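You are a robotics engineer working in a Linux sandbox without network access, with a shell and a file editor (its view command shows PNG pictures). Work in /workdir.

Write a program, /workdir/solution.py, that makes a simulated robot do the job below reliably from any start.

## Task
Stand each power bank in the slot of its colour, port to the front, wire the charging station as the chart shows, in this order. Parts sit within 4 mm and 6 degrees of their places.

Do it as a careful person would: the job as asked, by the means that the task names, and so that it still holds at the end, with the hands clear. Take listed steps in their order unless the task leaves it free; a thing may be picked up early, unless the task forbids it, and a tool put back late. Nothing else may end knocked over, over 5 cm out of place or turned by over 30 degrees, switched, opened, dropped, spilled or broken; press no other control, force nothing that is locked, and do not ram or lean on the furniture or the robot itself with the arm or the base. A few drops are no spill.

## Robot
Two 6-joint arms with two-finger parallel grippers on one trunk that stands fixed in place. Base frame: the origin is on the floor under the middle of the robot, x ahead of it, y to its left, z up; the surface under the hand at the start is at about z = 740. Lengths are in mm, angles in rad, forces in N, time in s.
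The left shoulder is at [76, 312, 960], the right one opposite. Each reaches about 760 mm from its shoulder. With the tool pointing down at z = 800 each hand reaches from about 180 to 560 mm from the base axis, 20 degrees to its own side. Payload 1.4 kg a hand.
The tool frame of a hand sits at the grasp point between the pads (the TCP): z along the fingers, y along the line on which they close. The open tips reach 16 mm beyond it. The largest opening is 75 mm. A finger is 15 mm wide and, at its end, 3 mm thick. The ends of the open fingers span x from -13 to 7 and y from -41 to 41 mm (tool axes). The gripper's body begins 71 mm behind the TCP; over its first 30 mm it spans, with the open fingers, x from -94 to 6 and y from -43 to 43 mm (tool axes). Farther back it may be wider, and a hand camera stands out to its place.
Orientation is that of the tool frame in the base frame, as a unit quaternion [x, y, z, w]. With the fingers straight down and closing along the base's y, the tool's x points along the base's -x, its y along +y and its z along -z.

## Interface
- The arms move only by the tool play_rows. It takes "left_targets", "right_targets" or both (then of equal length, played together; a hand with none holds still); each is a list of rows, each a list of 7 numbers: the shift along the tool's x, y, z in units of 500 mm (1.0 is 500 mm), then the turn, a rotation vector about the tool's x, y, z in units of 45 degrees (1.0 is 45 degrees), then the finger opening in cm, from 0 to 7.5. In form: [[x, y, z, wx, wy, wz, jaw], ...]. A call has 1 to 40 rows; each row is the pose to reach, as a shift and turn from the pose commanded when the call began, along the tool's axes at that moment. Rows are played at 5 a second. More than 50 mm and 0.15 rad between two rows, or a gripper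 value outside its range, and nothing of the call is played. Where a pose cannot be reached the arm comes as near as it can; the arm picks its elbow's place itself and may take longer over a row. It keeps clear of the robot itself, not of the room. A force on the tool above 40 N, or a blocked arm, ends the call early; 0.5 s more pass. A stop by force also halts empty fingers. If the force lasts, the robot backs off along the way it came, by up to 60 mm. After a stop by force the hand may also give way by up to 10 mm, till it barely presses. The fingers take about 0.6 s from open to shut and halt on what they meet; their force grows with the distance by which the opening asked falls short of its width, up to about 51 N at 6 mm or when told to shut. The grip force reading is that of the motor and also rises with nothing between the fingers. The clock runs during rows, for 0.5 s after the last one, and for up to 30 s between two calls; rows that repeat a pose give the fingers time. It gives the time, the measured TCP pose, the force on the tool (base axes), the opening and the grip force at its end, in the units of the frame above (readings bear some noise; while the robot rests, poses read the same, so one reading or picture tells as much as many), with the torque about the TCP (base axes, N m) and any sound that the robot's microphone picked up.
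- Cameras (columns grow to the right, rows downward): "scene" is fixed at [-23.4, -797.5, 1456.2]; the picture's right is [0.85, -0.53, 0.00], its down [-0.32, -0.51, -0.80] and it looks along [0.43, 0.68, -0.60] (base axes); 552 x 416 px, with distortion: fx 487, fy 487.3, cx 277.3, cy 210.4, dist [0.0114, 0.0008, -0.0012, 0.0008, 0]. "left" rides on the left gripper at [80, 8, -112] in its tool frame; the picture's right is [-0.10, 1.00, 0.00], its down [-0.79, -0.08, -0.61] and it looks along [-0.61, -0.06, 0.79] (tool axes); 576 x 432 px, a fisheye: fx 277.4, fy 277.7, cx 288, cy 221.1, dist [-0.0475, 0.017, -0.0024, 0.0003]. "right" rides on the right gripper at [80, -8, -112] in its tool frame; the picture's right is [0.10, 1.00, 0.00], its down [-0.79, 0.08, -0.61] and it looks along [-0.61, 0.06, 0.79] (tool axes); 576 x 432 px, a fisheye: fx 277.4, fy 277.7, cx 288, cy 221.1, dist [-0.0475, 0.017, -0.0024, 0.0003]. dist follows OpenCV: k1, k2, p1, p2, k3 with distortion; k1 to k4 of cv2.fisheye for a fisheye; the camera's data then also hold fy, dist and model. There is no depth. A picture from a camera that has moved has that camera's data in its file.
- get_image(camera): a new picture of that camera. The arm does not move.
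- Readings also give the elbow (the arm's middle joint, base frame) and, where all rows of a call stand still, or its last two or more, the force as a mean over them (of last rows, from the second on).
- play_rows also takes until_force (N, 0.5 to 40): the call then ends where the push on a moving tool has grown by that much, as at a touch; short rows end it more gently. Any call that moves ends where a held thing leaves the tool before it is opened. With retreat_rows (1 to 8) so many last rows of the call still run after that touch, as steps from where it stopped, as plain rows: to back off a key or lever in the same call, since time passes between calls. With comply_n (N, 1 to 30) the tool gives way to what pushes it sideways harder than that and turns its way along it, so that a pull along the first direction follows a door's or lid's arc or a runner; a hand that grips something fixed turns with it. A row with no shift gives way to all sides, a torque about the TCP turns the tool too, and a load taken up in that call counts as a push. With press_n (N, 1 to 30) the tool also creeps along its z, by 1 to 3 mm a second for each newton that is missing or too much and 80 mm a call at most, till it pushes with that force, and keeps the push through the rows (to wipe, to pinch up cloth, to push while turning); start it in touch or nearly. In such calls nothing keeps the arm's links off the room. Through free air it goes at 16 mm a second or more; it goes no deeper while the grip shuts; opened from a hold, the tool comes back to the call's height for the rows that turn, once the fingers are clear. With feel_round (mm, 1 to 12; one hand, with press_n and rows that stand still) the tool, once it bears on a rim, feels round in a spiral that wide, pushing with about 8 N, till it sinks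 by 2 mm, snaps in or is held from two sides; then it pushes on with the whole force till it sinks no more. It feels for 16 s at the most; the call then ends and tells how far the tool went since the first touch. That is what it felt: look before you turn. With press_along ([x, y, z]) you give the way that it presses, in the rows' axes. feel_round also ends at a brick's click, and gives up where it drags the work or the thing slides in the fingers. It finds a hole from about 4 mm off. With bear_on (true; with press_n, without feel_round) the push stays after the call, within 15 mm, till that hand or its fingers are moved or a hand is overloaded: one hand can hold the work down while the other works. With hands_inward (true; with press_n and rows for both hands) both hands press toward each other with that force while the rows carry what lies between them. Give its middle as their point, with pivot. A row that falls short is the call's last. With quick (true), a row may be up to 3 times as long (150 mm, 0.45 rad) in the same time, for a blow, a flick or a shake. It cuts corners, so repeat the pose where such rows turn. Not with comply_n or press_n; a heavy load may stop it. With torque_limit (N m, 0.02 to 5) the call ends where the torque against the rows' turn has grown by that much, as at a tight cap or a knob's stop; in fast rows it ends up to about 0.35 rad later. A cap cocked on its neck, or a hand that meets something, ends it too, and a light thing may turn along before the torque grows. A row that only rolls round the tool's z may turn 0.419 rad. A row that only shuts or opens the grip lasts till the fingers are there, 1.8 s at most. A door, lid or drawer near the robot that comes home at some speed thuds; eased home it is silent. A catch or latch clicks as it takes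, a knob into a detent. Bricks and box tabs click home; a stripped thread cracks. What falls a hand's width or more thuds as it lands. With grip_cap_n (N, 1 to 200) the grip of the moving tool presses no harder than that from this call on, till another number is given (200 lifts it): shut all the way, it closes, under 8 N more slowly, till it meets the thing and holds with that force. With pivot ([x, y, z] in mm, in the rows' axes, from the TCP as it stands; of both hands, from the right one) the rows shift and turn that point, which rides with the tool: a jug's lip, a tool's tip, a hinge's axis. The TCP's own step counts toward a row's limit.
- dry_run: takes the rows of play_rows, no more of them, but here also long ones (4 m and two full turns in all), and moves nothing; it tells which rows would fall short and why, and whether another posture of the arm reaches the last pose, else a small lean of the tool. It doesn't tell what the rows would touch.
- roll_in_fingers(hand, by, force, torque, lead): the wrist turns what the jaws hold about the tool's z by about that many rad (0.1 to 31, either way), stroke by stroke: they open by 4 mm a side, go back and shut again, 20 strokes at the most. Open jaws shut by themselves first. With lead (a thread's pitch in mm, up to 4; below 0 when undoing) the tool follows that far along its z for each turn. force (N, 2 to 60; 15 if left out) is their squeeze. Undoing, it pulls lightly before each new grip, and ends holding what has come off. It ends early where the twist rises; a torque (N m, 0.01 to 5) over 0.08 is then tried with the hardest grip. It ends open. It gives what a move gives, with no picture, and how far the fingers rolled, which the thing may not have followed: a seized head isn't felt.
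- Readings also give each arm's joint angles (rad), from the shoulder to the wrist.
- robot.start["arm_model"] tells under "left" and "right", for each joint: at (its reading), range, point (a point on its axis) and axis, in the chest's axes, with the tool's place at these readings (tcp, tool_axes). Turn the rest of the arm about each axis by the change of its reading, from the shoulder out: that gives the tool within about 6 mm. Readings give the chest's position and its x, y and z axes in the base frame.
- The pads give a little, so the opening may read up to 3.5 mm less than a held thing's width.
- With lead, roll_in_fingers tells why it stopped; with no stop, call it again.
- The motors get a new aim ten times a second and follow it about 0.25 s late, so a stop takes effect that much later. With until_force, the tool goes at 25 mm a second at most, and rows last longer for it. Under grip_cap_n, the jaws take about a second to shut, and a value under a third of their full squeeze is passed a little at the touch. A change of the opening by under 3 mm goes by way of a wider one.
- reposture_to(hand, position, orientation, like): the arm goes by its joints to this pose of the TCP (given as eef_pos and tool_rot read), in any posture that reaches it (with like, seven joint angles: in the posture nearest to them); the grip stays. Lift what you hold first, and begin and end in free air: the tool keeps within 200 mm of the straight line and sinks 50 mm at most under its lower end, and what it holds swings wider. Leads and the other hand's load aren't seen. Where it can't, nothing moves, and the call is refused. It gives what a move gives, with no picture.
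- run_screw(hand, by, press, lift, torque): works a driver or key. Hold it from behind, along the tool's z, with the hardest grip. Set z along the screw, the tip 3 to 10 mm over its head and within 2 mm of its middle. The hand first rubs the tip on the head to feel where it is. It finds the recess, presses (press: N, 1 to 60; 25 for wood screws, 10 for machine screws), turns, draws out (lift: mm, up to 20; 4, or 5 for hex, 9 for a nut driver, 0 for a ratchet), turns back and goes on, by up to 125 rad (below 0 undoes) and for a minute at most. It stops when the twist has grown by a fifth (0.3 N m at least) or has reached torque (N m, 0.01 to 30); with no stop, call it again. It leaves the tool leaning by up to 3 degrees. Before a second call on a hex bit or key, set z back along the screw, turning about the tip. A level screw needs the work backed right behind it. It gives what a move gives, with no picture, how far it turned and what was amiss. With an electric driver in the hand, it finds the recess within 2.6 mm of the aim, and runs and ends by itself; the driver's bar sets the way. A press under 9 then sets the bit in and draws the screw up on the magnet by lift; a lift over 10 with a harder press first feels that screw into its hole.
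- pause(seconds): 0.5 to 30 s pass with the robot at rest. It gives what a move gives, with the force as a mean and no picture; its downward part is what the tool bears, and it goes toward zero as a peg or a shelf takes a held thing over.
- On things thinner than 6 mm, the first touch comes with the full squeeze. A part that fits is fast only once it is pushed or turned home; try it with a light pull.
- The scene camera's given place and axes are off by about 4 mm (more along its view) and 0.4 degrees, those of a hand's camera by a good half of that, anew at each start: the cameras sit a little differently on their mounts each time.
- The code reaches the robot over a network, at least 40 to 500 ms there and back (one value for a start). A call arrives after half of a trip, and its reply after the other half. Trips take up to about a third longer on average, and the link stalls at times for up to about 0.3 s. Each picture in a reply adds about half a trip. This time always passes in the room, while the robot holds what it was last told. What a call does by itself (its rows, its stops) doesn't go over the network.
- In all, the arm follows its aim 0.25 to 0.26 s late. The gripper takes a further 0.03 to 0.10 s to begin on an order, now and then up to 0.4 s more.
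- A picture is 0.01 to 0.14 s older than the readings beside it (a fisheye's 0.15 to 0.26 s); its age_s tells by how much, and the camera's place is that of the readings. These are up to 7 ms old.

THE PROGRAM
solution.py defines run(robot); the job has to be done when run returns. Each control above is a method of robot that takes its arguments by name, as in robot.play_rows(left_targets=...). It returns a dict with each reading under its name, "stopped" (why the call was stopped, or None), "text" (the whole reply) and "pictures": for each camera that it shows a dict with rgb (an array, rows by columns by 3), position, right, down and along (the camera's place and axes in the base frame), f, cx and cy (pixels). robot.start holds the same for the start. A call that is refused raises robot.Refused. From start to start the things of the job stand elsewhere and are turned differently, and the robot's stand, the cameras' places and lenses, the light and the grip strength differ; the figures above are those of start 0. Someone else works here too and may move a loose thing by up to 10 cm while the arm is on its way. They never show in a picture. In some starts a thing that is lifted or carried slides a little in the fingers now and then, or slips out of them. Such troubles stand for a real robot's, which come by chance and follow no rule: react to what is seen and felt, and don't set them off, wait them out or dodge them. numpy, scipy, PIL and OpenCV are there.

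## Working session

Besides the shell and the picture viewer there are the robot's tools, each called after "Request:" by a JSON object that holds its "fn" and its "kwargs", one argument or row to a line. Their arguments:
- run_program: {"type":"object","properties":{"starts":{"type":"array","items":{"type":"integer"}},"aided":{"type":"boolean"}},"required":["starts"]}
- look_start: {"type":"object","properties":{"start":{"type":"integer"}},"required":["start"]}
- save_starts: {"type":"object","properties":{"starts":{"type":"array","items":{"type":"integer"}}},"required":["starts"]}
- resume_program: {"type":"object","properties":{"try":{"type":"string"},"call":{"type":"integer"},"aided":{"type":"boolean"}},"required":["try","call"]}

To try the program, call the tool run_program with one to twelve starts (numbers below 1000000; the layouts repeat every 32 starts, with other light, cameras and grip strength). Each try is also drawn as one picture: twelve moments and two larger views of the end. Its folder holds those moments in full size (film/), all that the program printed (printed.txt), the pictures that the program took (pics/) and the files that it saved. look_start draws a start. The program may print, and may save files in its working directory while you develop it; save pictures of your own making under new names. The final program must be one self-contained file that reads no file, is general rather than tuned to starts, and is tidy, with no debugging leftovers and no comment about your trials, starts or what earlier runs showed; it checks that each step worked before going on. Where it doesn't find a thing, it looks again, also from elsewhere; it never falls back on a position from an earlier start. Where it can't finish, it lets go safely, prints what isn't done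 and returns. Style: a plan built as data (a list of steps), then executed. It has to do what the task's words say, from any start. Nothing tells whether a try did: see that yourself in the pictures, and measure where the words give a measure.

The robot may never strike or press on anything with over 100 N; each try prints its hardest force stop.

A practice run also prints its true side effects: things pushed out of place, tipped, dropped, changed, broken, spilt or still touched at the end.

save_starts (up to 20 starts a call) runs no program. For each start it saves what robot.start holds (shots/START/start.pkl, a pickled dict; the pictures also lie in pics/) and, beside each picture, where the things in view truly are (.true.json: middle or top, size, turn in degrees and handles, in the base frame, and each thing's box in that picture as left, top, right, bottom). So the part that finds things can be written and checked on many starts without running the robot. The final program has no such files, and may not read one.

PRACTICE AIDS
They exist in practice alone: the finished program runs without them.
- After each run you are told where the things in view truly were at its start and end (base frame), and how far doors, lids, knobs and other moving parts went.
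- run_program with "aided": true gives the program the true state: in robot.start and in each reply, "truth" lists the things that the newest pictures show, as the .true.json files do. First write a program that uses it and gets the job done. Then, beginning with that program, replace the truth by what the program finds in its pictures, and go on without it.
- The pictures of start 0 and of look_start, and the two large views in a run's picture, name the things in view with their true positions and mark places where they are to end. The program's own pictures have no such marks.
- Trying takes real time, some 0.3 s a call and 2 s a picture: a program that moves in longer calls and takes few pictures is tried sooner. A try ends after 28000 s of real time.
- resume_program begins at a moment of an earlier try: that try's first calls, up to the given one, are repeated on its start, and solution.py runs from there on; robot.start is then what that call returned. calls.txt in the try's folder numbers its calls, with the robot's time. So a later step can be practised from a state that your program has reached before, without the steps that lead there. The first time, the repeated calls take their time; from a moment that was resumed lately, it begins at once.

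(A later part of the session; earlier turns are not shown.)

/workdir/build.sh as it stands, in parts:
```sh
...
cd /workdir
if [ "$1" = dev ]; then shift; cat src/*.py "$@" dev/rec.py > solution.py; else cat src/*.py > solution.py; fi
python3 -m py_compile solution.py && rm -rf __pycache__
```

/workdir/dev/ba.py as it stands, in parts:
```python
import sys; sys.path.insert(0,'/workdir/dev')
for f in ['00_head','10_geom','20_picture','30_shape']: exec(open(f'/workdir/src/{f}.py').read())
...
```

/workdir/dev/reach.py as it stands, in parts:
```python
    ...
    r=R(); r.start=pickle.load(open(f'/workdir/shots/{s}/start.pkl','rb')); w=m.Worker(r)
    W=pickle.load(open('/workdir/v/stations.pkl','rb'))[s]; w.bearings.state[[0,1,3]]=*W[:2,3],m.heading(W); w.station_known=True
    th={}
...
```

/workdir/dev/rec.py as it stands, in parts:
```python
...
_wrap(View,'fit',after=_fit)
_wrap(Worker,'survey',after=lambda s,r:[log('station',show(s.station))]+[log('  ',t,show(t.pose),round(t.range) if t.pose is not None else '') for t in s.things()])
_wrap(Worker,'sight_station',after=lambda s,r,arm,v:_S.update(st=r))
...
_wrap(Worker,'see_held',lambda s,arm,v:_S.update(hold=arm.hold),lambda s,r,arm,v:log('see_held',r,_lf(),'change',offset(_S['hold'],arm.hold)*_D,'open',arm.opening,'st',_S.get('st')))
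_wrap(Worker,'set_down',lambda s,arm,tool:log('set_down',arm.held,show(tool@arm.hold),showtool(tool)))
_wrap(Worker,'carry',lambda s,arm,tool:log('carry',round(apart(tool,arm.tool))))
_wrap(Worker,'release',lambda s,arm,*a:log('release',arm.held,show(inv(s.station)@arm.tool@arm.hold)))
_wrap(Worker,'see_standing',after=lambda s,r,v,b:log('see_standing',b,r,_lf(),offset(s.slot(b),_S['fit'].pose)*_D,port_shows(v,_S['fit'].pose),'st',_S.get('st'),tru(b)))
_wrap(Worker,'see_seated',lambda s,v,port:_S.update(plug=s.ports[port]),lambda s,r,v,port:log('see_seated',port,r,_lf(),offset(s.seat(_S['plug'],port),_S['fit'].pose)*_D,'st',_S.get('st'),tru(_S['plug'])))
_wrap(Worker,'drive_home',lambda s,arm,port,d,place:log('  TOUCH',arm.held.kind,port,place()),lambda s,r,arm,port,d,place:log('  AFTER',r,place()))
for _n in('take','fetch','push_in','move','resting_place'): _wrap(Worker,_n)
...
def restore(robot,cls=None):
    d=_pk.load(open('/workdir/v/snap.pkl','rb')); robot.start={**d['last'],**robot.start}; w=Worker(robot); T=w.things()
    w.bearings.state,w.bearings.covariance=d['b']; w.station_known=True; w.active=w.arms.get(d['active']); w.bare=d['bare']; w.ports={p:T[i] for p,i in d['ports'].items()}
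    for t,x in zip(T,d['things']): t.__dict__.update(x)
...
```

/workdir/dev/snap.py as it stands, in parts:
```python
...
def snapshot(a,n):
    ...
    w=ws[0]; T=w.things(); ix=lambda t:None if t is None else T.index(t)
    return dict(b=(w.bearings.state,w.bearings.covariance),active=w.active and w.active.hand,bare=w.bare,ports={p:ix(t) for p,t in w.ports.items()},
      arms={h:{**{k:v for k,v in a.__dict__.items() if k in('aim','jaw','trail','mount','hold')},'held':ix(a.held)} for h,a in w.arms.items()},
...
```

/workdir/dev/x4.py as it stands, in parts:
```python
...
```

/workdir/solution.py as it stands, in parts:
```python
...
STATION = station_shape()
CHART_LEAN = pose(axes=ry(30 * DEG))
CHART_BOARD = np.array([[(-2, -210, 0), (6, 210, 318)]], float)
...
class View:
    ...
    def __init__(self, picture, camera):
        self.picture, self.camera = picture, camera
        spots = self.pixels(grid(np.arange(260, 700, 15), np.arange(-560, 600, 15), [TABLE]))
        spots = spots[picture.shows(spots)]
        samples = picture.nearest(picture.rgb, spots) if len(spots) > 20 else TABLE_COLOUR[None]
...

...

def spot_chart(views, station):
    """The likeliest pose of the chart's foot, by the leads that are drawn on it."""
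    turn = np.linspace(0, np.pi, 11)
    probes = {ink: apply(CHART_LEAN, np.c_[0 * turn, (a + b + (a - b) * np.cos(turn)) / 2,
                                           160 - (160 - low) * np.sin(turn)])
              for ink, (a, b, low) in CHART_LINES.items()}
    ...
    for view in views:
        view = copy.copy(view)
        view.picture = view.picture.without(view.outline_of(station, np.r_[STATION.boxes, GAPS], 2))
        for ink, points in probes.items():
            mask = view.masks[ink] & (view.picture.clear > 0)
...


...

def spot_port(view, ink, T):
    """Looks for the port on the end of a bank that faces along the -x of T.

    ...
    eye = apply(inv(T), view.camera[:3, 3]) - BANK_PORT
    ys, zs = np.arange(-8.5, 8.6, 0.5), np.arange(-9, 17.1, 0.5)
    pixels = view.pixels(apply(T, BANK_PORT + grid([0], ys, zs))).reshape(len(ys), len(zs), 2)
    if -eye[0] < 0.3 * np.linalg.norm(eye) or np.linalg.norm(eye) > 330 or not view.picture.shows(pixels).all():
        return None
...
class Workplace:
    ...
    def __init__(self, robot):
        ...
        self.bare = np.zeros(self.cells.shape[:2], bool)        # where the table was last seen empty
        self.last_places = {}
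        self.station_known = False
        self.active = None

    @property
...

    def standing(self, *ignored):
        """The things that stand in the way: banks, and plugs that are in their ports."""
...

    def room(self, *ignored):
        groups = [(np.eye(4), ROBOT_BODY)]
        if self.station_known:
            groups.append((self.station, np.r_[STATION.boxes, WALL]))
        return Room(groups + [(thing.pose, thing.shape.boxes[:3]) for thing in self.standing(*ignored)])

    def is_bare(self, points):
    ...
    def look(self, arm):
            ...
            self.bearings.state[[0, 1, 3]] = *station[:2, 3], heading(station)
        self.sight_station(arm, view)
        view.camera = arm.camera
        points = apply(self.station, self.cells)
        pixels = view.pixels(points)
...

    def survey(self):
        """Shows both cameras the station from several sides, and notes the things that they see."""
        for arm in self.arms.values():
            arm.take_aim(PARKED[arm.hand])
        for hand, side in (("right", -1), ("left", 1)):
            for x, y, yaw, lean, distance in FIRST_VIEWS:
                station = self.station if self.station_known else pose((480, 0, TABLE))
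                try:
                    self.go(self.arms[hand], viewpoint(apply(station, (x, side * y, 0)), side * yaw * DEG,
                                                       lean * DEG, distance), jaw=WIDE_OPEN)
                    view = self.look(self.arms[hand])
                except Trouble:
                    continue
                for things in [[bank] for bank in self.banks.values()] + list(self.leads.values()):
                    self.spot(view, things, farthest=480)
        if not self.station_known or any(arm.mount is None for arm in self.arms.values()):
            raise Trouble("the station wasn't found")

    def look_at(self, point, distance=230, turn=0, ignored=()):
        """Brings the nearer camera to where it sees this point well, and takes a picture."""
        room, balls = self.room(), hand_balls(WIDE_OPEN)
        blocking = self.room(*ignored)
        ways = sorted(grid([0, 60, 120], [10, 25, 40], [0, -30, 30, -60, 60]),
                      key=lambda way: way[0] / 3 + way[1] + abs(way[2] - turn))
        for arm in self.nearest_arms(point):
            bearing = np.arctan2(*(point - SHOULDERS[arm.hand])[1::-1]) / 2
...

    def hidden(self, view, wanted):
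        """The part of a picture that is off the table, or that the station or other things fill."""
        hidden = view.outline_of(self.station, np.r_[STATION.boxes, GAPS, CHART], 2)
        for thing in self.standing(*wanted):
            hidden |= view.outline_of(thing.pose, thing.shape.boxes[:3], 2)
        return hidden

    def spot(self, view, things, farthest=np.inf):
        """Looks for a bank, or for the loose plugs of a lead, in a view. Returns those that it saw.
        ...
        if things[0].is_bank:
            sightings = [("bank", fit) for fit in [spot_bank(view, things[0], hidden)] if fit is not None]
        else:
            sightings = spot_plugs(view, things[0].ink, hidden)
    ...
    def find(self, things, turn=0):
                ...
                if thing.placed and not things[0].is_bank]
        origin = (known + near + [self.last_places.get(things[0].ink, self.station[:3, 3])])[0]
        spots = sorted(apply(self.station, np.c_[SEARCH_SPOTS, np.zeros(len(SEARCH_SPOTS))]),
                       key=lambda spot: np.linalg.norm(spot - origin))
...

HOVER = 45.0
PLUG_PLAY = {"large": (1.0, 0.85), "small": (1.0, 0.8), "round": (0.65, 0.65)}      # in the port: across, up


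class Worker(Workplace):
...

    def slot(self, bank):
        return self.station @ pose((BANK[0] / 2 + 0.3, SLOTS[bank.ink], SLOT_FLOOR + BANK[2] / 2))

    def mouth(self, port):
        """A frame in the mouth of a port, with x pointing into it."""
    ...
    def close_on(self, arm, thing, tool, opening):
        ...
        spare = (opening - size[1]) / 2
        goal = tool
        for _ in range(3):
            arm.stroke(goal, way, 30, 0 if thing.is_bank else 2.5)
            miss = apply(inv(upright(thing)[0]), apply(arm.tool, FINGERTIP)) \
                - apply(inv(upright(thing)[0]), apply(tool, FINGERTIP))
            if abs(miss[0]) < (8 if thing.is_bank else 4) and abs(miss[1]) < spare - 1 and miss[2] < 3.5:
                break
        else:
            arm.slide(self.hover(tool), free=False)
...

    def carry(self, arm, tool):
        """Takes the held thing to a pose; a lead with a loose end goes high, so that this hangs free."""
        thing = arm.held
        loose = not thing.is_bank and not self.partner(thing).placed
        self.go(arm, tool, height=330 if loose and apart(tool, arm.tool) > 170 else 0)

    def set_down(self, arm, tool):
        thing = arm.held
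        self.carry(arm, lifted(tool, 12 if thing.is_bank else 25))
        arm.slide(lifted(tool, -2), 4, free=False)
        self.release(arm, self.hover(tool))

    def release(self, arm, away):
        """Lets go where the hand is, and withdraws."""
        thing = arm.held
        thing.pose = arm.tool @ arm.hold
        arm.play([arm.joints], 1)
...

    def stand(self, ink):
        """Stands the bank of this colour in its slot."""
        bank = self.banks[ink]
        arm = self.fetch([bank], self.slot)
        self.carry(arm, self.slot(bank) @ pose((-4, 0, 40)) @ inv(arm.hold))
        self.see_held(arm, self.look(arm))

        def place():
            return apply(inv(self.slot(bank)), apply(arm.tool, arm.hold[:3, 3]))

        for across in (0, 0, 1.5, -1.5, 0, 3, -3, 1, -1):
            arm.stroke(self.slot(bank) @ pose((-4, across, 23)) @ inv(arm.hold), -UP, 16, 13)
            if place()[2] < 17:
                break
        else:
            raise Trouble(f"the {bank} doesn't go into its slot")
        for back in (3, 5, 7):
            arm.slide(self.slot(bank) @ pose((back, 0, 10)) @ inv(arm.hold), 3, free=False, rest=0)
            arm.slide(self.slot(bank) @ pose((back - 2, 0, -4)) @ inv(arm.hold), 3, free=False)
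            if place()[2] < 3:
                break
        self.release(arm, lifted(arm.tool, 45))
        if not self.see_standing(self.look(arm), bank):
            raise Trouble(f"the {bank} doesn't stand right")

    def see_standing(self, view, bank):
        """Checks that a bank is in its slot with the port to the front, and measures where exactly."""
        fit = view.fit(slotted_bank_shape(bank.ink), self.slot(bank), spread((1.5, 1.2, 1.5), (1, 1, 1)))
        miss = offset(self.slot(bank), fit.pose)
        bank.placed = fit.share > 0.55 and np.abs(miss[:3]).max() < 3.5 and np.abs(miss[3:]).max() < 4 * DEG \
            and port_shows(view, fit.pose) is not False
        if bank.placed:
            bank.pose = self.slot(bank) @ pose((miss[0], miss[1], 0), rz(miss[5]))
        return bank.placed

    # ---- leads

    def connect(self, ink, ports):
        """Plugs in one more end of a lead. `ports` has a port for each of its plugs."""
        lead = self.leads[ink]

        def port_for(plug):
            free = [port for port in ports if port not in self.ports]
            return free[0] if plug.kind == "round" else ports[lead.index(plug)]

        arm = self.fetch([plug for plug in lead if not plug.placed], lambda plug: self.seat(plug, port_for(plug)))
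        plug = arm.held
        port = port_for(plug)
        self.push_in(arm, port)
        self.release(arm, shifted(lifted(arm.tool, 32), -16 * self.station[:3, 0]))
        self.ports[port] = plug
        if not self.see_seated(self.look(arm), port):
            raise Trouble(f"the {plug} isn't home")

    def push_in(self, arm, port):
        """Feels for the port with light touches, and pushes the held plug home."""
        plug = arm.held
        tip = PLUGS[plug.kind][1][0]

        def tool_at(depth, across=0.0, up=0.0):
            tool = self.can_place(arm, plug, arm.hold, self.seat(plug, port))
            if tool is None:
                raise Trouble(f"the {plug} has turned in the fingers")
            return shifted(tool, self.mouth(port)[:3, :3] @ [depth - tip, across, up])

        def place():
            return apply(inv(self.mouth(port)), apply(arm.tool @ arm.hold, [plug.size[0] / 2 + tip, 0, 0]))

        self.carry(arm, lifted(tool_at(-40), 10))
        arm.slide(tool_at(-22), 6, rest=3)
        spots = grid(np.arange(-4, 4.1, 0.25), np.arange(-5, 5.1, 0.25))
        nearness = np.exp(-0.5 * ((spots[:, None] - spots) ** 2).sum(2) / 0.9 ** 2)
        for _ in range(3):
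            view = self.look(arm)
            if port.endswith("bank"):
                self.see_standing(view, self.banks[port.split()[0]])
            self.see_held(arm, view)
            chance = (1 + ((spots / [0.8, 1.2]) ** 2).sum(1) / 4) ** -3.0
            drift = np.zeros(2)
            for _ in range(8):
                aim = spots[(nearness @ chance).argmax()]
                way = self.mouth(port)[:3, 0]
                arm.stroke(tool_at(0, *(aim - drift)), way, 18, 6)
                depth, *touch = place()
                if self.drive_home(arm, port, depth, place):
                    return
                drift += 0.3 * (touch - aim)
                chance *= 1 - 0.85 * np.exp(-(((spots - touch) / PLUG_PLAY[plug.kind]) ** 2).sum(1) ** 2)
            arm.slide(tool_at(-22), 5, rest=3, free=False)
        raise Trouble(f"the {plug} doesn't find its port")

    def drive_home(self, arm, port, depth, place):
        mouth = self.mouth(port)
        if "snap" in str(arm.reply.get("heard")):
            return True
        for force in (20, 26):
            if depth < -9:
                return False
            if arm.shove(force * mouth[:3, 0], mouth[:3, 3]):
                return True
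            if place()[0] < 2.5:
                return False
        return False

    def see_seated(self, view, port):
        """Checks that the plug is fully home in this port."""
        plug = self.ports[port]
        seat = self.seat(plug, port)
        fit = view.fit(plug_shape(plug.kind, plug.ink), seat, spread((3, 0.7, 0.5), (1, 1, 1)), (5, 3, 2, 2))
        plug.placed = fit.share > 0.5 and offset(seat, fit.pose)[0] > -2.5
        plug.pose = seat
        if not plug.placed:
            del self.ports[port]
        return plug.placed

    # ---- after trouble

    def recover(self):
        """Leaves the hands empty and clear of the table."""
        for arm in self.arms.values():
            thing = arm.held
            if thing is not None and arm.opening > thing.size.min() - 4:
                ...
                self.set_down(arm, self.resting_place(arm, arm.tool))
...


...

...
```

```bash
cd /workdir; cat > /tmp/e3.py <<'E'
import sys; sys.path.insert(0,'/workdir/dev')
from ed import *
sub('40','ry(30 * DEG))','ry(28 * DEG))')
sub('60','160 - (160 - low) * np.sin(turn)])','163 - (160 - low) * np.abs(np.sin(turn)) ** 0.75])')
sub('60','''        self.picture, self.camera = picture, camera
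''','''        self.picture, self.camera = picture, camera
        self.station = None                 # the station's pose, if it shows
''')
sub('60','''def spot_chart(views, station):
    """The likeliest pose of the chart's foot, by the leads that are drawn on it."""''','''def spot_chart(views, station):
    """The likeliest pose of the chart's foot, by the leads drawn on it, from views that show the station."""''')
sub('60','''        view = copy.copy(view)
''','''        view = copy.copy(view)
        view.camera = station @ inv(view.station) @ view.camera
''')
sub('80','''        self.station_known = False
''','''        self.station_known = False
        self.chart = pose((200, 0, 0))                          # in the station's frame
''')
sub('80','''    def room(self, *ignored):
        groups = [(np.eye(4), ROBOT_BODY)]
        if self.station_known:
            groups.append((self.station, np.r_[STATION.boxes, WALL]))
        return Room(groups + [(thing.pose, thing.shape.boxes[:3]) for thing in self.standing(*ignored)])
''','''    def obstacles(self, *ignored):
        """What stands on the table, as (pose, boxes in that frame)."""
        chart = self.station @ self.chart
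        return [(self.station, STATION.boxes), (chart @ CHART_LEAN, CHART_BOARD), (chart, CHART_FOOT)] \\
            + [(thing.pose, thing.shape.boxes[:3]) for thing in self.standing(*ignored)]

    def room(self, *ignored):
        known = self.obstacles(*ignored) + [(self.station, WALL)] if self.station_known else []
        return Room([(np.eye(4), ROBOT_BODY)] + known)
''')
sub('80','''        self.sight_station(arm, view)
        view.camera = arm.camera
''','''        if self.sight_station(arm, view):
            view.station = self.station
        view.camera = arm.camera
''')
func('80','survey','''
    def survey(self):
        """Shows both cameras the station from several sides, and notes the things that they see."""
        views = []
        for arm in self.arms.values():
            arm.take_aim(PARKED[arm.hand])
        for hand, side in (("right", -1), ("left", 1)):
            for x, y, yaw, lean, distance in FIRST_VIEWS:
                station = self.station if self.station_known else pose((480, 0, TABLE))
                try:
                    self.go(self.arms[hand], viewpoint(apply(station, (x, side * y, 0)), side * yaw * DEG,
                                                       lean * DEG, distance), jaw=WIDE_OPEN)
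                    views.append(self.look(self.arms[hand]))
                except Trouble:
                    continue
        views = [view for view in views if view.station is not None]
        if len(views) < 3 or any(arm.mount is None for arm in self.arms.values()):
            raise Trouble("the station wasn't found")
        for view in views:
            view.camera, view.station = self.station @ inv(view.station) @ view.camera, self.station
        self.chart = inv(self.station) @ spot_chart(views, self.station)
        for view in views:
            for things in [[bank] for bank in self.banks.values()] + list(self.leads.values()):
                self.spot(view, things, farthest=480)
''')
sub('60','''        view.camera = station @ inv(view.station) @ view.camera
''','')
sub('60','''by the leads drawn on it, from views that show the station."""''','''by the leads that are drawn on it."""''')
func('80','hidden','''
    def hidden(self, view, wanted):
        """The part of a picture that the station, the chart or other things fill."""
        hidden = view.outline_of(self.station, GAPS, 2)
        for T, boxes in self.obstacles(*wanted):
            hidden |= view.outline_of(T, boxes, 8 if boxes is CHART_BOARD else 2)
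        return hidden
''')
E
python3 /tmp/e3.py; ./build.sh dev dev/x4.py; cd dev; cat > /tmp/st2.py <<'E'
import sys; sys.path.insert(0,'/workdir/dev')
from replay import *
m=prog('/workdir/solution.py'); S=pickle.load(open('/workdir/v/stations.pkl','rb')); C={}
S[5]=m.pose((497,85,740)); S[22]=m.pose((455,-100,740))
for s in range(32):
    st=pickle.load(open(f'/workdir/shots/{s}/start.pkl','rb')); P=m.Picture(st['pictures']['scene']); v=m.View(P,P.camera)
    C[s]=m.inv(S[s])@m.spot_chart([v],S[s]); print(s,C[s][:2,3].round(),round(m.heading(C[s])/m.DEG),end=' | ')
pickle.dump(S,open('/workdir/v/stations.pkl','wb')); pickle.dump(C,open('/workdir/v/charts.pkl','wb'))
E
python3 /tmp/st2.py;  sed -i "s/w.station_known=True/w.station_known=True; w.chart=pickle.load(open('\/workdir\/v\/charts.pkl','rb'))[s]/" reach.py reach2.py; echo; python3 reach.py | grep inf
```

```text
0 [214. -64.] -1 | 1 [239. -45.] 15 | 2 [326. 143.] 10 | 3 [255. -52.] 14 | 4 [326.  23.] 14 | 5 [285. -69.] 14 | 6 [306. 107.] 9 | 7 [250.  15.] 24 | 8 [193. -58.] 0 | 9 [320.  69.] 10 | 10 [255. -92.] -10 | 11 [215.  20.] 18 | 12 [232. -24.] 15 | 13 [224.  29.] 22 | 14 [205.  -1.] 10 | 15 [249. -48.] 22 | 16 [257.  44.] 6 | 17 [303.  93.] 16 | 18 [298.   9.] 2 | 19 [340. 123.] -11 | 20 [262.  68.] 18 | 21 [234. 150.] -6 | 22 [318.  52.] -18 | 23 [174. -12.] 9 | 24 [273.  59.] 20 | 25 [296.  -1.] 16 | 26 [266.  29.] 1 | 27 [227.  -5.] 12 | 28 [249. -53.] 13 | 29 [196.   7.] 13 | 30 [332. 118.] -14 | 31 [199. -21.] -5 | 
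 4 n3  0.0  0.8  0.8                         | blu 11.3/16.2 bla  6.2/ inf yel  0.0/ 0.6 gre  3.8/ 4.0 red  2.1/ 2.8 1.2s
 5 n3  0.0  6.0  0.0                         | blu  inf/ inf bla  6.0/ 6.0 yel  0.0/ 0.0 gre  0.0/ 0.0 red  0.0/ 0.0 2.6s
 7 n3  0.0  0.0  1.2                         | blu  6.0/ inf bla  6.0/ 6.3 yel  4.6/ 6.6 gre  0.0/ 0.0 red  1.8/ inf 2.5s
10 n3  0.0  0.0  0.4                         | blu  6.0/ inf bla  0.6/ 2.2 yel  0.0/ 0.0 gre  2.1/ 2.8 red  0.0/ 0.0 0.2s
13 n3  0.0 11.0  6.0                         | blu  6.0/ inf bla 14.2/ inf yel  0.0/ 0.0 gre  0.0/ 0.0 red  0.0/ 0.0 0.3s
16 n3  0.0  6.8  0.0                         | blu  6.0/ 8.6 bla  8.6/ inf yel  2.0/ inf gre  0.7/ 0.7 red  3.8/ 4.0 2.2s
19 n3  0.0  5.0  0.0                         | blu  1.0/ 4.1 bla  6.0/ inf yel  inf/ inf gre  6.0/ 6.0 red  0.0/ 0.0 3.6s
23 n3  0.0  6.0  1.0                         | blu  4.1/ 6.0 bla  inf/ inf yel  2.1/ 2.8 gre  0.0/ 0.0 red  0.0/ 0.0 0.4s
25 n3  1.8  5.0  0.0                         | blu  1.3/ 5.1 bla  8.1/10.3 yel  0.2/ 0.9 gre  0.0/ inf red  0.0/ 0.0 2.4s
27 n3  0.0  0.0  0.0                         | blu  6.0/ 7.3 bla  4.6/ 6.7 yel  0.0/ 0.0 gre  0.0/ inf red  2.1/ 2.8 1.9s
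28 n3  6.0  0.0  0.0                         | blu 12.2/ inf bla  2.2/ 4.1 yel  0.0/ 0.0 gre  0.0/ 0.2 red  0.0/ 0.0 0.3s
29 n3  0.0  0.0  0.0                         | blu  4.1/ 8.6 bla  6.0/ inf yel  0.0/ 0.0 gre  0.0/ 1.2 red  0.0/ 0.0 0.3s
30 n3  0.0  5.0  0.0                         | blu  8.6/ inf bla  0.0/ 0.0 yel  1.9/ 1.9 gre  0.0/ 0.0 red  0.0/ 0.0 0.2s
```

```bash
cd /workdir; cat > /tmp/e4.py <<'E'
import sys; sys.path.insert(0,'/workdir/dev')
from ed import *
sub('60','''    if -eye[0] < 0.3 * np.linalg.norm(eye) or np.linalg.norm(eye) > 330 or not view.picture.shows(pixels).all():''',
'''    if not -eye[0] / 0.4 > np.linalg.norm(eye) < 330 or not view.picture.shows(pixels).all():''')
sub('60','''    if not -eye[0] / 0.4 > np.linalg.norm(eye) < 330 or not view.picture.shows(pixels).all():''',
'''    if np.linalg.norm(eye) > min(330, -eye[0] / 0.4) or not view.picture.shows(pixels).all():''')
sub('60','np.arange(-9, 17.1, 0.5)','np.arange(-13, 17.1, 0.5)')
sub('60','''def spot_port(view, ink, T):''','''def spot_slotted(view, bank, guesses):
    """The best fit of a bank that is in a slot, near one of these poses, or None."""
    shape, top = slotted_bank_shape(bank.ink), grid(np.linspace(-44, 44, 9), [-6, 0, 6], [BANK[2] / 2])
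    fits = []
    for T in guesses:
        fit = view.fit(shape, T, spread((3, 2, 3), (1, 3, 1)))
        pixels = view.pixels(apply(fit.pose, top))
        tinted = view.picture.nearest(view.tints[bank.ink], pixels[view.picture.shows(pixels)])
        if fit.share > 0.55 and fit.found > 15 and len(tinted) > 9 and tinted.mean() > 0.9:
            fits.append(fit)
    return max(fits, key=lambda fit: fit.share, default=None)


def spot_port(view, ink, T):''')
sub('80','''            sightings = [("bank", fit) for fit in [spot_bank(view, things[0], hidden)] if fit is not None]
''','''            bank, fit = things[0], None
            if bank.pose is not None and apart(bank.pose, self.slot(bank)) < 25:
                fit = spot_slotted(view, bank, [bank.pose, self.slot(bank) @ pose((0, 0, 4), ry(5 * DEG))])
            fit = fit or spot_bank(view, bank, hidden)
            sightings = [] if fit is None else [("bank", fit)]
''')
sub('80','''    def standing(self, *ignored):''','''    def slot(self, bank):
        return self.station @ pose((BANK[0] / 2 + 0.7, SLOTS[bank.ink], SLOT_FLOOR + BANK[2] / 2))

    def standing(self, *ignored):''')
func('90','slot','')
sub('80','''        origin = (known + near + [self.last_places.get(things[0].ink, self.station[:3, 3])])[0]
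''','''        near = [self.last_places.pop(thing) for thing in things if thing in self.last_places] + near
        origin = (known + near + [self.station[:3, 3]])[0]
''')
sub('80','''        self.last_places = {}
''','''        self.last_places = {}                                   # about where things are whose pose is lost
''')
sub('90','''        goal = tool
        for _ in range(3):
            arm.stroke(goal, way, 30, 0 if thing.is_bank else 2.5)
            miss = apply(inv(upright(thing)[0]), apply(arm.tool, FINGERTIP)) \\
                - apply(inv(upright(thing)[0]), apply(tool, FINGERTIP))
            if abs(miss[0]) < (8 if thing.is_bank else 4) and abs(miss[1]) < spare - 1 and miss[2] < 3.5:
                break
''','''        allowed = (8, spare - 1, 6) if thing.is_bank else (4, spare - 1, 3.5)
        goal = tool
        for _ in range(3):
            arm.stroke(goal, way, 30, 0 if thing.is_bank else 2.5)
            miss = apply(arm.tool, FINGERTIP) - apply(tool, FINGERTIP)
            if (np.abs(miss @ upright(thing)[0][:3, :3]) < allowed).all():
                break
            goal = shifted(goal, -0.5 * np.clip(miss, -4, 4))
''')
func('90','carry','''
    def carry(self, arm, tool):
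        """Takes the held thing to a pose; a lead with a loose end goes high, so that this hangs free."""
        thing = arm.held
        loose = not thing.is_bank and not self.partner(thing).placed
        if loose:
            self.partner(thing).pose = None
            self.last_places[self.partner(thing)] = apply(tool, (0, 0, 0)) * [1, 1, 0] + TABLE * UP
        self.go(arm, tool, height=330 if loose and apart(tool, arm.tool) > 170 else 0)
''')
func('90','set_down','''
    def set_down(self, arm, tool):
        self.carry(arm, lifted(tool, 12 if arm.held.is_bank else 25))
        hold = arm.hold
        self.see_held(arm, self.look(arm))
        if arm.held.is_bank and arm.joints_for(tool @ hold @ inv(arm.hold)) is not None:
            tool = tool @ hold @ inv(arm.hold)
        arm.slide(lifted(tool, -2), 4, free=False)
        self.release(arm, self.hover(tool))
''')
func('90','stand','''
    def stand(self, ink):
        """Stands the bank of this colour in its slot: between the walls, back to the end, then down."""
        bank = self.banks[ink]
        arm = self.fetch([bank], self.slot)

        def tool_at(*place):
            return self.slot(bank) @ pose(place, ry(-NOSE_DOWN)) @ inv(arm.hold)

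        def height():
            return apply(inv(self.slot(bank)), apply(arm.tool, arm.hold[:3, 3]))[2]

        self.carry(arm, tool_at(-6, 0, 42))
        self.see_held(arm, self.look(arm))
        for across in (0, 0, 1.5, -1.5, 0, 3, -3, 1, -1):
            arm.stroke(tool_at(-6, across, 26), -UP, 16, 11)
            if height() < 21:
                break
        else:
            raise Trouble(f"the {bank} doesn't go into its slot")
        for back in (3, 5, 7):
            arm.slide(tool_at(back, 0, 15), 3, free=False, rest=1)
            arm.slide(tool_at(back - 1, 0, 0), 3, free=False)
            if height() < 7:
                break
        self.release(arm, lifted(arm.tool, 45))
        if not self.check_bank(arm, bank):
            raise Trouble(f"the {bank} doesn't stand right")

    def check_bank(self, arm, bank):
        """Checks by its port that a bank is down in its slot, the right way round."""
        for yaw in (0, 20, -20):
            port = apply(self.slot(bank), BANK_PORT)
            self.go(arm, viewpoint(port, heading(self.station) + yaw * DEG, 35 * DEG, 215), jaw=WIDE_OPEN)
            if self.see_port(self.look(arm), bank):
                bank.placed = True
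                return True
        bank.placed = False
        return False
''')
func('90','see_standing','''
    def see_port(self, view, bank):
        """Tells if a bank's port is where it belongs, and measures how far to the side it is."""
        plainness, across, up = spot_port(view, bank.ink, self.slot(bank)) or (0, 0, 0)
        seen = plainness > 1.5 * PLAIN_PORT and abs(across) < 3.5 and abs(up) < 4
        if seen:
            bank.pose = self.slot(bank) @ pose((0, across, 0))
        return seen
''')
sub('90','''HOVER = 45.0
''','''HOVER = 45.0
NOSE_DOWN = 5 * DEG             # a bank that is tilted so clears the lip of its slot
''')
func('90','connect','''
    def connect(self, ink, ports):
        """Plugs in one more end of a lead. `ports` has a port for each of its plugs."""
        lead = self.leads[ink]

        def port_for(plug):
            free = [port for port in ports if port not in self.ports]
            return free[0] if plug.kind == "round" else ports[lead.index(plug)]

        if ink in self.banks and not self.banks[ink].placed:
            raise Trouble(f"the {self.banks[ink]} isn't in its slot")
        arm = self.fetch([plug for plug in lead if not plug.placed], lambda plug: self.seat(plug, port_for(plug)))
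        plug = arm.held
        port = port_for(plug)
        self.push_in(arm, port)
        self.release(arm, shifted(lifted(arm.tool, 32), -16 * self.station[:3, 0]))
        self.ports[port], plug.placed, plug.pose = plug, True, self.seat(plug, port)
        if not self.check_plug(port, self.look(arm)):
            raise Trouble(f"the {plug} isn't home")
''')
func('90','push_in','''
    def push_in(self, arm, port):
        """Feels for the port with light touches, and pushes the held plug home."""
        plug = arm.held
        tip = PLUGS[plug.kind][1][0]

        def tool_at(depth, across=0.0, up=0.0):
            tool = self.can_place(arm, plug, arm.hold, self.seat(plug, port))
            if tool is None:
                raise Trouble(f"the {plug} has turned in the fingers")
            return shifted(tool, self.mouth(port)[:3, :3] @ [depth - tip, across, up])

        def place():
            return apply(inv(self.mouth(port)), apply(arm.tool @ arm.hold, [plug.size[0] / 2 + tip, 0, 0]))

        spots = grid(np.arange(-4, 4.1, 0.25), np.arange(-5, 5.1, 0.25))
        nearness = np.exp(-0.5 * ((spots[:, None] - spots) ** 2).sum(2) / 0.9 ** 2)
        for turn in range(3):
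            if turn == 0:
                self.carry(arm, tool_at(-60, 28 * port.endswith("bank"), 10))
            else:
                arm.slide(tool_at(-20), 5, rest=0, free=False)
                arm.slide(tool_at(-60, 28 * port.endswith("bank"), 10), rest=3)
            if port.endswith("bank") or port == "supply":
                view = self.look(arm)
                self.see_held(arm, view)
                if port != "supply":
                    self.see_port(view, self.banks[port.split()[0]])
            arm.slide(tool_at(-22), 6, rest=3)
            view = self.look(arm)
            if port.startswith("hub") or port == "dock":
                self.see_held(arm, view)
            chance = (1 + ((spots / [0.8, 1.2]) ** 2).sum(1) / 4) ** -3.0
            drift = np.zeros(2)
            for _ in range(8):
                aim = spots[(nearness @ chance).argmax()]
                arm.stroke(tool_at(0, *(aim - drift)), self.mouth(port)[:3, 0], 18, tip + 1)
                depth, *touch = place()
                if self.drive_home(arm, port, depth, place):
                    return
                if not -6 < depth < tip - 1:
                    break
                drift += 0.3 * (touch - aim)
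                chance *= 1 - 0.85 * np.exp(-(((spots - touch) / PLUG_PLAY[plug.kind]) ** 2).sum(1) ** 2)
        raise Trouble(f"the {plug} doesn't find its port")
''')
func('90','drive_home','''
    def drive_home(self, arm, port, depth, place):
        """Shoves a plug that has met something, the harder the more surely it has entered."""
        mouth = self.mouth(port)
        if "snap" in str(arm.reply.get("heard")):
            return True
        if not -6 < depth < PLUGS[arm.held.kind][1][0] - 1:
            return False
        for force in (20, 26, 32):
            if arm.shove(force * mouth[:3, 0], mouth[:3, 3]):
                return True
            if place()[0] < 2.5:
                break
        return False
''')
func('90','see_seated','''
    def see_seated(self, view, port):
        """Tells if the view shows the plug fully home in this port."""
        plug = self.ports[port]
        seat = self.seat(plug, port)
        fit = view.fit(plug.shape, seat, spread((3, 0.7, 0.5), (1, 1, 1)), (5, 3, 2, 2))
        return fit.share > 0.6 and fit.found > 12 and offset(seat, fit.pose)[0] > -2.5

    def check_plug(self, port, view=None):
        """Checks that the plug is fully home in this port, with more looks if it doesn't show."""
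        plug = self.ports[port]
        for yaw in (0, 35, -35, None):
            if view is not None and self.see_seated(view, port):
                return True
            if yaw is not None:
                view = self.look_at(plug.pose[:3, 3], 210, yaw, [plug], steep=True)
        plug.placed = False
        del self.ports[port]
        return False
''')
sub('80','''    def look_at(self, point, distance=230, turn=0, ignored=()):''','''    def look_at(self, point, distance=230, turn=0, ignored=(), steep=False):''')
sub('80','''grid([0, 60, 120], [10, 25, 40], [0, -30, 30, -60, 60]),''','''grid([0, 60, 120], [-5, 10, 25, 40][not steep:], [0, -30, 30, -60, 60]),''')
func('90','recover','''
    def recover(self):
        """Leaves the hands empty and clear of the table."""
        for arm in self.arms.values():
            thing = arm.held
            if thing is not None and arm.opening > thing.size.min() - 4:
                try:
                    away = 45 * UP if thing.is_bank else -30 * self.station[:3, 0]
                    if self.room().clearance(arm.tool, self.balls(arm)) < 10:
                        arm.slide(shifted(arm.tool, away), 6, free=False)
                    self.set_down(arm, self.resting_place(arm, arm.tool))
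                except Trouble as trouble:
                    print(f"The {thing} is let go where it is: {trouble}.")
            if arm.held is not None:
                self.last_places[thing] = arm.tool[:3, 3] * [1, 1, 0] + TABLE * UP
                thing.pose = arm.held = None
                arm.grip(arm.opening + 15, 1)
''')
sub('dev/rec.py','''_wrap(Worker,'see_standing',after=lambda s,r,v,b:log('see_standing',b,r,_lf(),offset(s.slot(b),_S['fit'].pose)*_D,port_shows(v,_S['fit'].pose),'st',_S.get('st'),tru(b)))''',
'''_wrap(Worker,'see_port',after=lambda s,r,v,b:log('see_port',b,r,np.array(spot_port(v,b.ink,s.slot(b)) or ()),'st',_S.get('st'),tru(b)))''')
sub('dev/rec.py',"[log('station',show(s.station))]","[log('station',show(s.station),'chart',show(s.chart))]")
sub('dev/snap.py',"bare=w.bare,","bare=w.bare,chart=w.chart,")
sub('dev/rec.py',"w.bare=d['bare'];","w.bare=d['bare']; w.chart=d['chart'];")
E
python3 /tmp/e4.py; ./build.sh dev; python3 -m pyflakes solution.py 2>&1 | head
```

```text
python3.13: No module named pyflakes
```

Request:
{"fn": "run_program", "kwargs": {
  "starts": [0,13,2,8],
  "aided": true
}}

```text
start 0: the program ran to its end; ended at 739 s after 314 calls; force stops 0; side effects: none; picture: runs/016_start0/film.png
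truly, at the start (base frame, mm): power bank middle [499.0, 347.0, 768.0], turned -74.0 degrees; power bank middle [460.0, 429.0, 768.0], turned 89.0 degrees; power bank middle [503.0, 289.0, 768.0], turned -94.0 degrees; red lead middle [358.0, 272.0, 742.0]; large plug middle [298.0, 192.0, 744.0], turned 155.0 degrees; small plug middle [334.0, 176.0, 744.0], turned 155.0 degrees; green lead middle [248.0, -351.0, 742.0]; large plug middle [303.0, -268.0, 744.0], turned -22.0 degrees; small plug middle [266.0, -254.0, 744.0], turned -22.0 degrees; blue lead middle [591.0, 350.0, 742.0]; large plug middle [610.0, 252.0, 744.0], turned -157.0 degrees; yellow lead middle [488.0, -461.0, 742.0]; large plug middle [516.0, -366.0, 744.0], turned -5.0 degrees; small plug middle [476.0, -364.0, 744.0], turned -5.0 degrees; black lead middle [606.0, -523.0, 742.0]; round plug middle [586.0, -426.0, 745.0], turned 23.0 degrees
truly, at the end (base frame, mm): power bank middle [511.0, 208.0, 774.0], turned -90.0 degrees; power bank middle [509.0, 160.0, 774.0], turned 90.0 degrees; power bank middle [509.0, 112.0, 774.0], turned -90.0 degrees; red lead middle [361.0, 120.0, 756.0]; large plug middle [447.0, 36.0, 772.0], turned -90.0 degrees; small plug middle [447.0, 207.0, 774.0], turned -90.0 degrees; green lead middle [247.0, -355.0, 742.0]; large plug middle [303.0, -268.0, 744.0], turned -22.0 degrees; small plug middle [240.0, -255.0, 744.0], turned -9.0 degrees; blue lead middle [592.0, 348.0, 742.0]; large plug middle [613.0, 250.0, 744.0], turned -157.0 degrees; small plug middle [647.0, 269.0, 744.0], turned -157.0 degrees; yellow lead middle [373.0, -231.0, 772.0]; large plug middle [450.0, -179.0, 765.0], turned 64.0 degrees; small plug middle [446.0, -205.0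, 772.0], turned -90.0 degrees; black lead middle [362.0, -206.0, 755.0]
Trying again: the green bank doesn't stand right.
Trying again: the green bank doesn't stand right.
Trying again: the green bank doesn't stand right.
Trying again: the fingers don't get round the yellow small plug.
Trying again: the yellow small plug doesn't find its port.
Trying again: the blue large plug is gone.
Trying again: the fingers didn't shut on the blue large plug.
Trying again: the fingers didn't shut on the blue large plug.
Trying again: the green bank isn't in its slot.
Trying again: the green bank isn't in its slot.
Trying again: the green bank isn't in its slot.
Not done: the green bank is not in its place.
Not done: the green large plug is not in its place.
Not done: the green small plug is not in its place.
Not done: the blue large plug is not in its place.
Not done: the blue small plug is not in its place.

start 13: the program ran to its end; ended at 950 s after 446 calls; force stops 0; side effects: none; picture: runs/016_start13/film.png
truly, at the start (base frame, mm): power bank middle [531.0, 464.0, 768.0], turned -78.0 degrees; power bank middle [574.0, 592.0, 768.0], turned -139.0 degrees; power bank middle [404.0, 249.0, 768.0], turned 88.0 degrees; red lead middle [371.0, 427.0, 742.0]; large plug middle [375.0, 327.0, 744.0], turned -166.0 degrees; small plug middle [414.0, 338.0, 744.0], turned -166.0 degrees; green lead middle [391.0, -322.0, 742.0]; large plug middle [468.0, -259.0, 744.0], turned -39.0 degrees; small plug middle [436.0, -234.0, 744.0], turned -39.0 degrees; blue lead middle [707.0, 474.0, 742.0]; large plug middle [704.0, 375.0, 744.0], turned -170.0 degrees; small plug middle [743.0, 383.0, 744.0], turned -170.0 degrees; yellow lead middle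 [542.0, -374.0, 742.0]; large plug middle [565.0, -278.0, 744.0], turned -2.0 degrees; small plug middle [525.0, -277.0, 744.0], turned -2.0 degrees; black lead middle [764.0, -362.0, 742.0]
truly, at the end (base frame, mm): power bank middle [561.0, 308.0, 774.0], turned -90.0 degrees; power bank middle [560.0, 260.0, 774.0], turned -89.0 degrees; power bank middle [559.0, 213.0, 774.0], turned -90.0 degrees; red lead middle [444.0, 236.0, 763.0]; large plug middle [497.0, 136.0, 772.0], turned -90.0 degrees; small plug middle [496.0, 309.0, 774.0], turned -91.0 degrees; green lead middle [410.0, 176.0, 755.0]; large plug middle [497.0, 98.0, 772.0], turned -90.0 degrees; small plug middle [496.0, 259.0, 774.0], turned -89.0 degrees; blue lead middle [707.0, 474.0, 742.0]; large plug middle [704.0, 375.0, 744.0], turned -170.0 degrees; small plug middle [743.0, 383.0, 744.0], turned -170.0 degrees; yellow lead middle [445.0, -74.0, 758.0]; large plug middle [497.0, 22.0, 772.0], turned -90.0 degrees; small plug middle [496.0, -105.0, 772.0], turned -90.0 degrees; black lead middle [764.0, -362.0, 742.0]
Trying again: no way to grip the black round plug.
Trying again: no way to grip the black round plug.
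Trying again: no way to grip the black round plug.
Trying again: the fingers don't get round the blue large plug.
Trying again: the fingers don't get round the blue large plug.
Trying again: the fingers don't get round the blue large plug.
Trying again: the green small plug isn't home.
Trying again: the green small plug wasn't found.
Trying again: the green small plug wasn't found.
Trying again: the red small plug doesn't keep its place.
Trying again: the red small plug doesn't find its port.
Trying again: the red small plug isn't home.
Not done: the red small plug is not in its place.
Not done: the green small plug is not in its place.
Not done: the blue large plug is not in its place.
Not done: the blue small plug is not in its place.
Not done: the black round plug is not in its place.
Not done: the black round plug is not in its place.

start 2: the program ran to its end; ended at 844 s after 406 calls; force stops 0; side effects: none; picture: runs/016_start2/film.png
truly, at the start (base frame, mm): power bank middle [474.0, 491.0, 768.0], turned -73.0 degrees; power bank middle [515.0, 616.0, 768.0], turned 173.0 degrees; power bank middle [479.0, 431.0, 768.0], turned -99.0 degrees; red lead middle [252.0, 470.0, 742.0]; large plug middle [277.0, 373.0, 744.0], turned -154.0 degrees; small plug middle [312.0, 392.0, 744.0], turned -154.0 degrees; green lead middle [257.0, -310.0, 742.0]; large plug middle [334.0, -247.0, 744.0], turned -39.0 degrees; small plug middle [302.0, -222.0, 744.0], turned -39.0 degrees; blue lead middle [626.0, 399.0, 742.0]; large plug middle [643.0, 300.0, 744.0], turned -159.0 degrees; small plug middle [680.0, 316.0, 744.0], turned -159.0 degrees; yellow lead middle [431.0, -195.0, 742.0]; large plug middle [419.0, -96.0, 744.0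], turned 19.0 degrees; small plug middle [381.0, -110.0, 744.0], turned 19.0 degrees; black lead middle [696.0, -222.0, 742.0]
truly, at the end (base frame, mm): power bank middle [511.0, 358.0, 774.0], turned -90.0 degrees; power bank middle [509.0, 309.0, 774.0], turned -90.0 degrees; power bank middle [510.0, 262.0, 774.0], turned -90.0 degrees; red lead middle [403.0, 307.0, 765.0]; large plug middle [446.0, 188.0, 772.0], turned -96.0 degrees; small plug middle [447.0, 359.0, 774.0], turned -90.0 degrees; green lead middle [382.0, 245.0, 750.0]; large plug middle [447.0, 148.0, 772.0], turned -90.0 degrees; small plug middle [358.0, 288.0, 747.0], turned -146.0 degrees; blue lead middle [421.0, 207.0, 756.0]; large plug middle [446.0, 111.0, 772.0], turned -95.0 degrees; small plug middle [445.0, 263.0, 774.0], turned -91.0 degrees; yellow lead middle [366.0, 8.0, 758.0]; large plug middle [447.0, 72.0, 772.0], turned -90.0 degrees; small plug middle [446.0, -55.0, 772.0], turned -90.0 degrees; black lead middle [696.0, -222.0, 742.0]
Trying again: the green bank doesn't stand right.
Trying again: the black round plug is gone.
Trying again: the black round plug is gone.
Trying again: the fingers don't get round the black round plug.
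Trying again: the fingers don't get round the blue large plug.
Trying again: the blue small plug isn't home.
Trying again: the blue small plug wasn't found.
Trying again: the green small plug doesn't find its port.
Trying again: the green small plug is gone.
Trying again: the green small plug is gone.
Not done: the green small plug is not in its place.
Not done: the blue small plug is not in its place.
Not done: the black round plug is not in its place.
Not done: the black round plug is not in its place.

start 8: the program ran to its end; ended at 735 s after 318 calls; force stops 0; side effects: none; picture: runs/016_start8/film.png
truly, at the start (base frame, mm): power bank middle [461.0, 307.0, 768.0], turned -83.0 degrees; power bank middle [558.0, 411.0, 768.0], turned 5.0 degrees; power bank middle [480.0, 248.0, 768.0], turned -79.0 degrees; red lead middle [253.0, 197.0, 742.0]; large plug middle [267.0, 99.0, 744.0], turned -160.0 degrees; small plug middle [304.0, 113.0, 744.0], turned -160.0 degrees; green lead middle [318.0, -445.0, 742.0]; large plug middle [314.0, -346.0, 744.0], turned 14.0 degrees; small plug middle [275.0, -357.0, 744.0], turned 14.0 degrees; blue lead middle [659.0, 207.0, 742.0]; large plug middle [678.0, 109.0, 744.0], turned -158.0 degrees; small plug middle [714.0, 125.0, 744.0], turned -158.0 degrees; yellow lead middle [395.0, -488.0, 742.0]; large plug middle [417.0, -391.0, 744.0], turned -1.0 degrees; small plug middle [377.0, -392.0, 744.0], turned -1.0 degrees; black lead middle [525.0, -515.0, 742.0]
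truly, at the end (base frame, mm): power bank middle [509.0, 158.0, 774.0], turned -90.0 degrees; power bank middle [509.0, 110.0, 774.0], turned -90.0 degrees; power bank middle [509.0, 63.0, 774.0], turned -90.0 degrees; red lead middle [253.0, 197.0, 742.0]; large plug middle [267.0, 99.0, 744.0], turned -160.0 degrees; small plug middle [304.0, 113.0, 744.0], turned -160.0 degrees; green lead middle [389.0, 19.0, 749.0]; large plug middle [447.0, -52.0, 772.0], turned -90.0 degrees; small plug middle [376.0, 11.0, 750.0], turned -98.0 degrees; blue lead middle [660.0, 205.0, 742.0]; large plug middle [686.0, 109.0, 744.0], turned -154.0 degrees; small plug middle [714.0, 125.0, 744.0], turned -158.0 degrees; yellow lead middle [355.0, -100.0, 747.0]; large plug middle [447.0, -128.0, 772.0], turned -90.0 degrees; small plug middle [294.0, -178.0, 744.0], turned 142.0 degrees; black lead middle [343.0, -207.0, 748.0]
Trying again: the green bank doesn't stand right.
Trying again: the right arm was stopped: stopped in row 10 (right hand): the arm was blocked; the commanded pose is now the measured one.
Trying again: the black round plug is gone.
Trying again: the black round plug is gone.
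Trying again: the fingers didn't shut on the yellow small plug.
Trying again: the fingers don't get round the yellow small plug.
Trying again: the fingers don't get round the yellow small plug.
Trying again: the fingers didn't shut on the blue large plug.
Trying again: the fingers don't get round the blue large plug.
Trying again: the fingers didn't shut on the blue large plug.
Trying again: the green small plug is gone.
Trying again: the green small plug is gone.
Trying again: the green small plug is gone.
Trying again: the fingers don't get round the red large plug.
Trying again: the fingers don't get round the red large plug.
Trying again: the fingers don't get round the red large plug.
Not done: the red large plug is not in its place.
Not done: the red small plug is not in its place.
Not done: the green small plug is not in its place.
Not done: the blue large plug is not in its place.
Not done: the blue small plug is not in its place.
Not done: the yellow small plug is not in its place.
Not done: the black round plug is not in its place.
```

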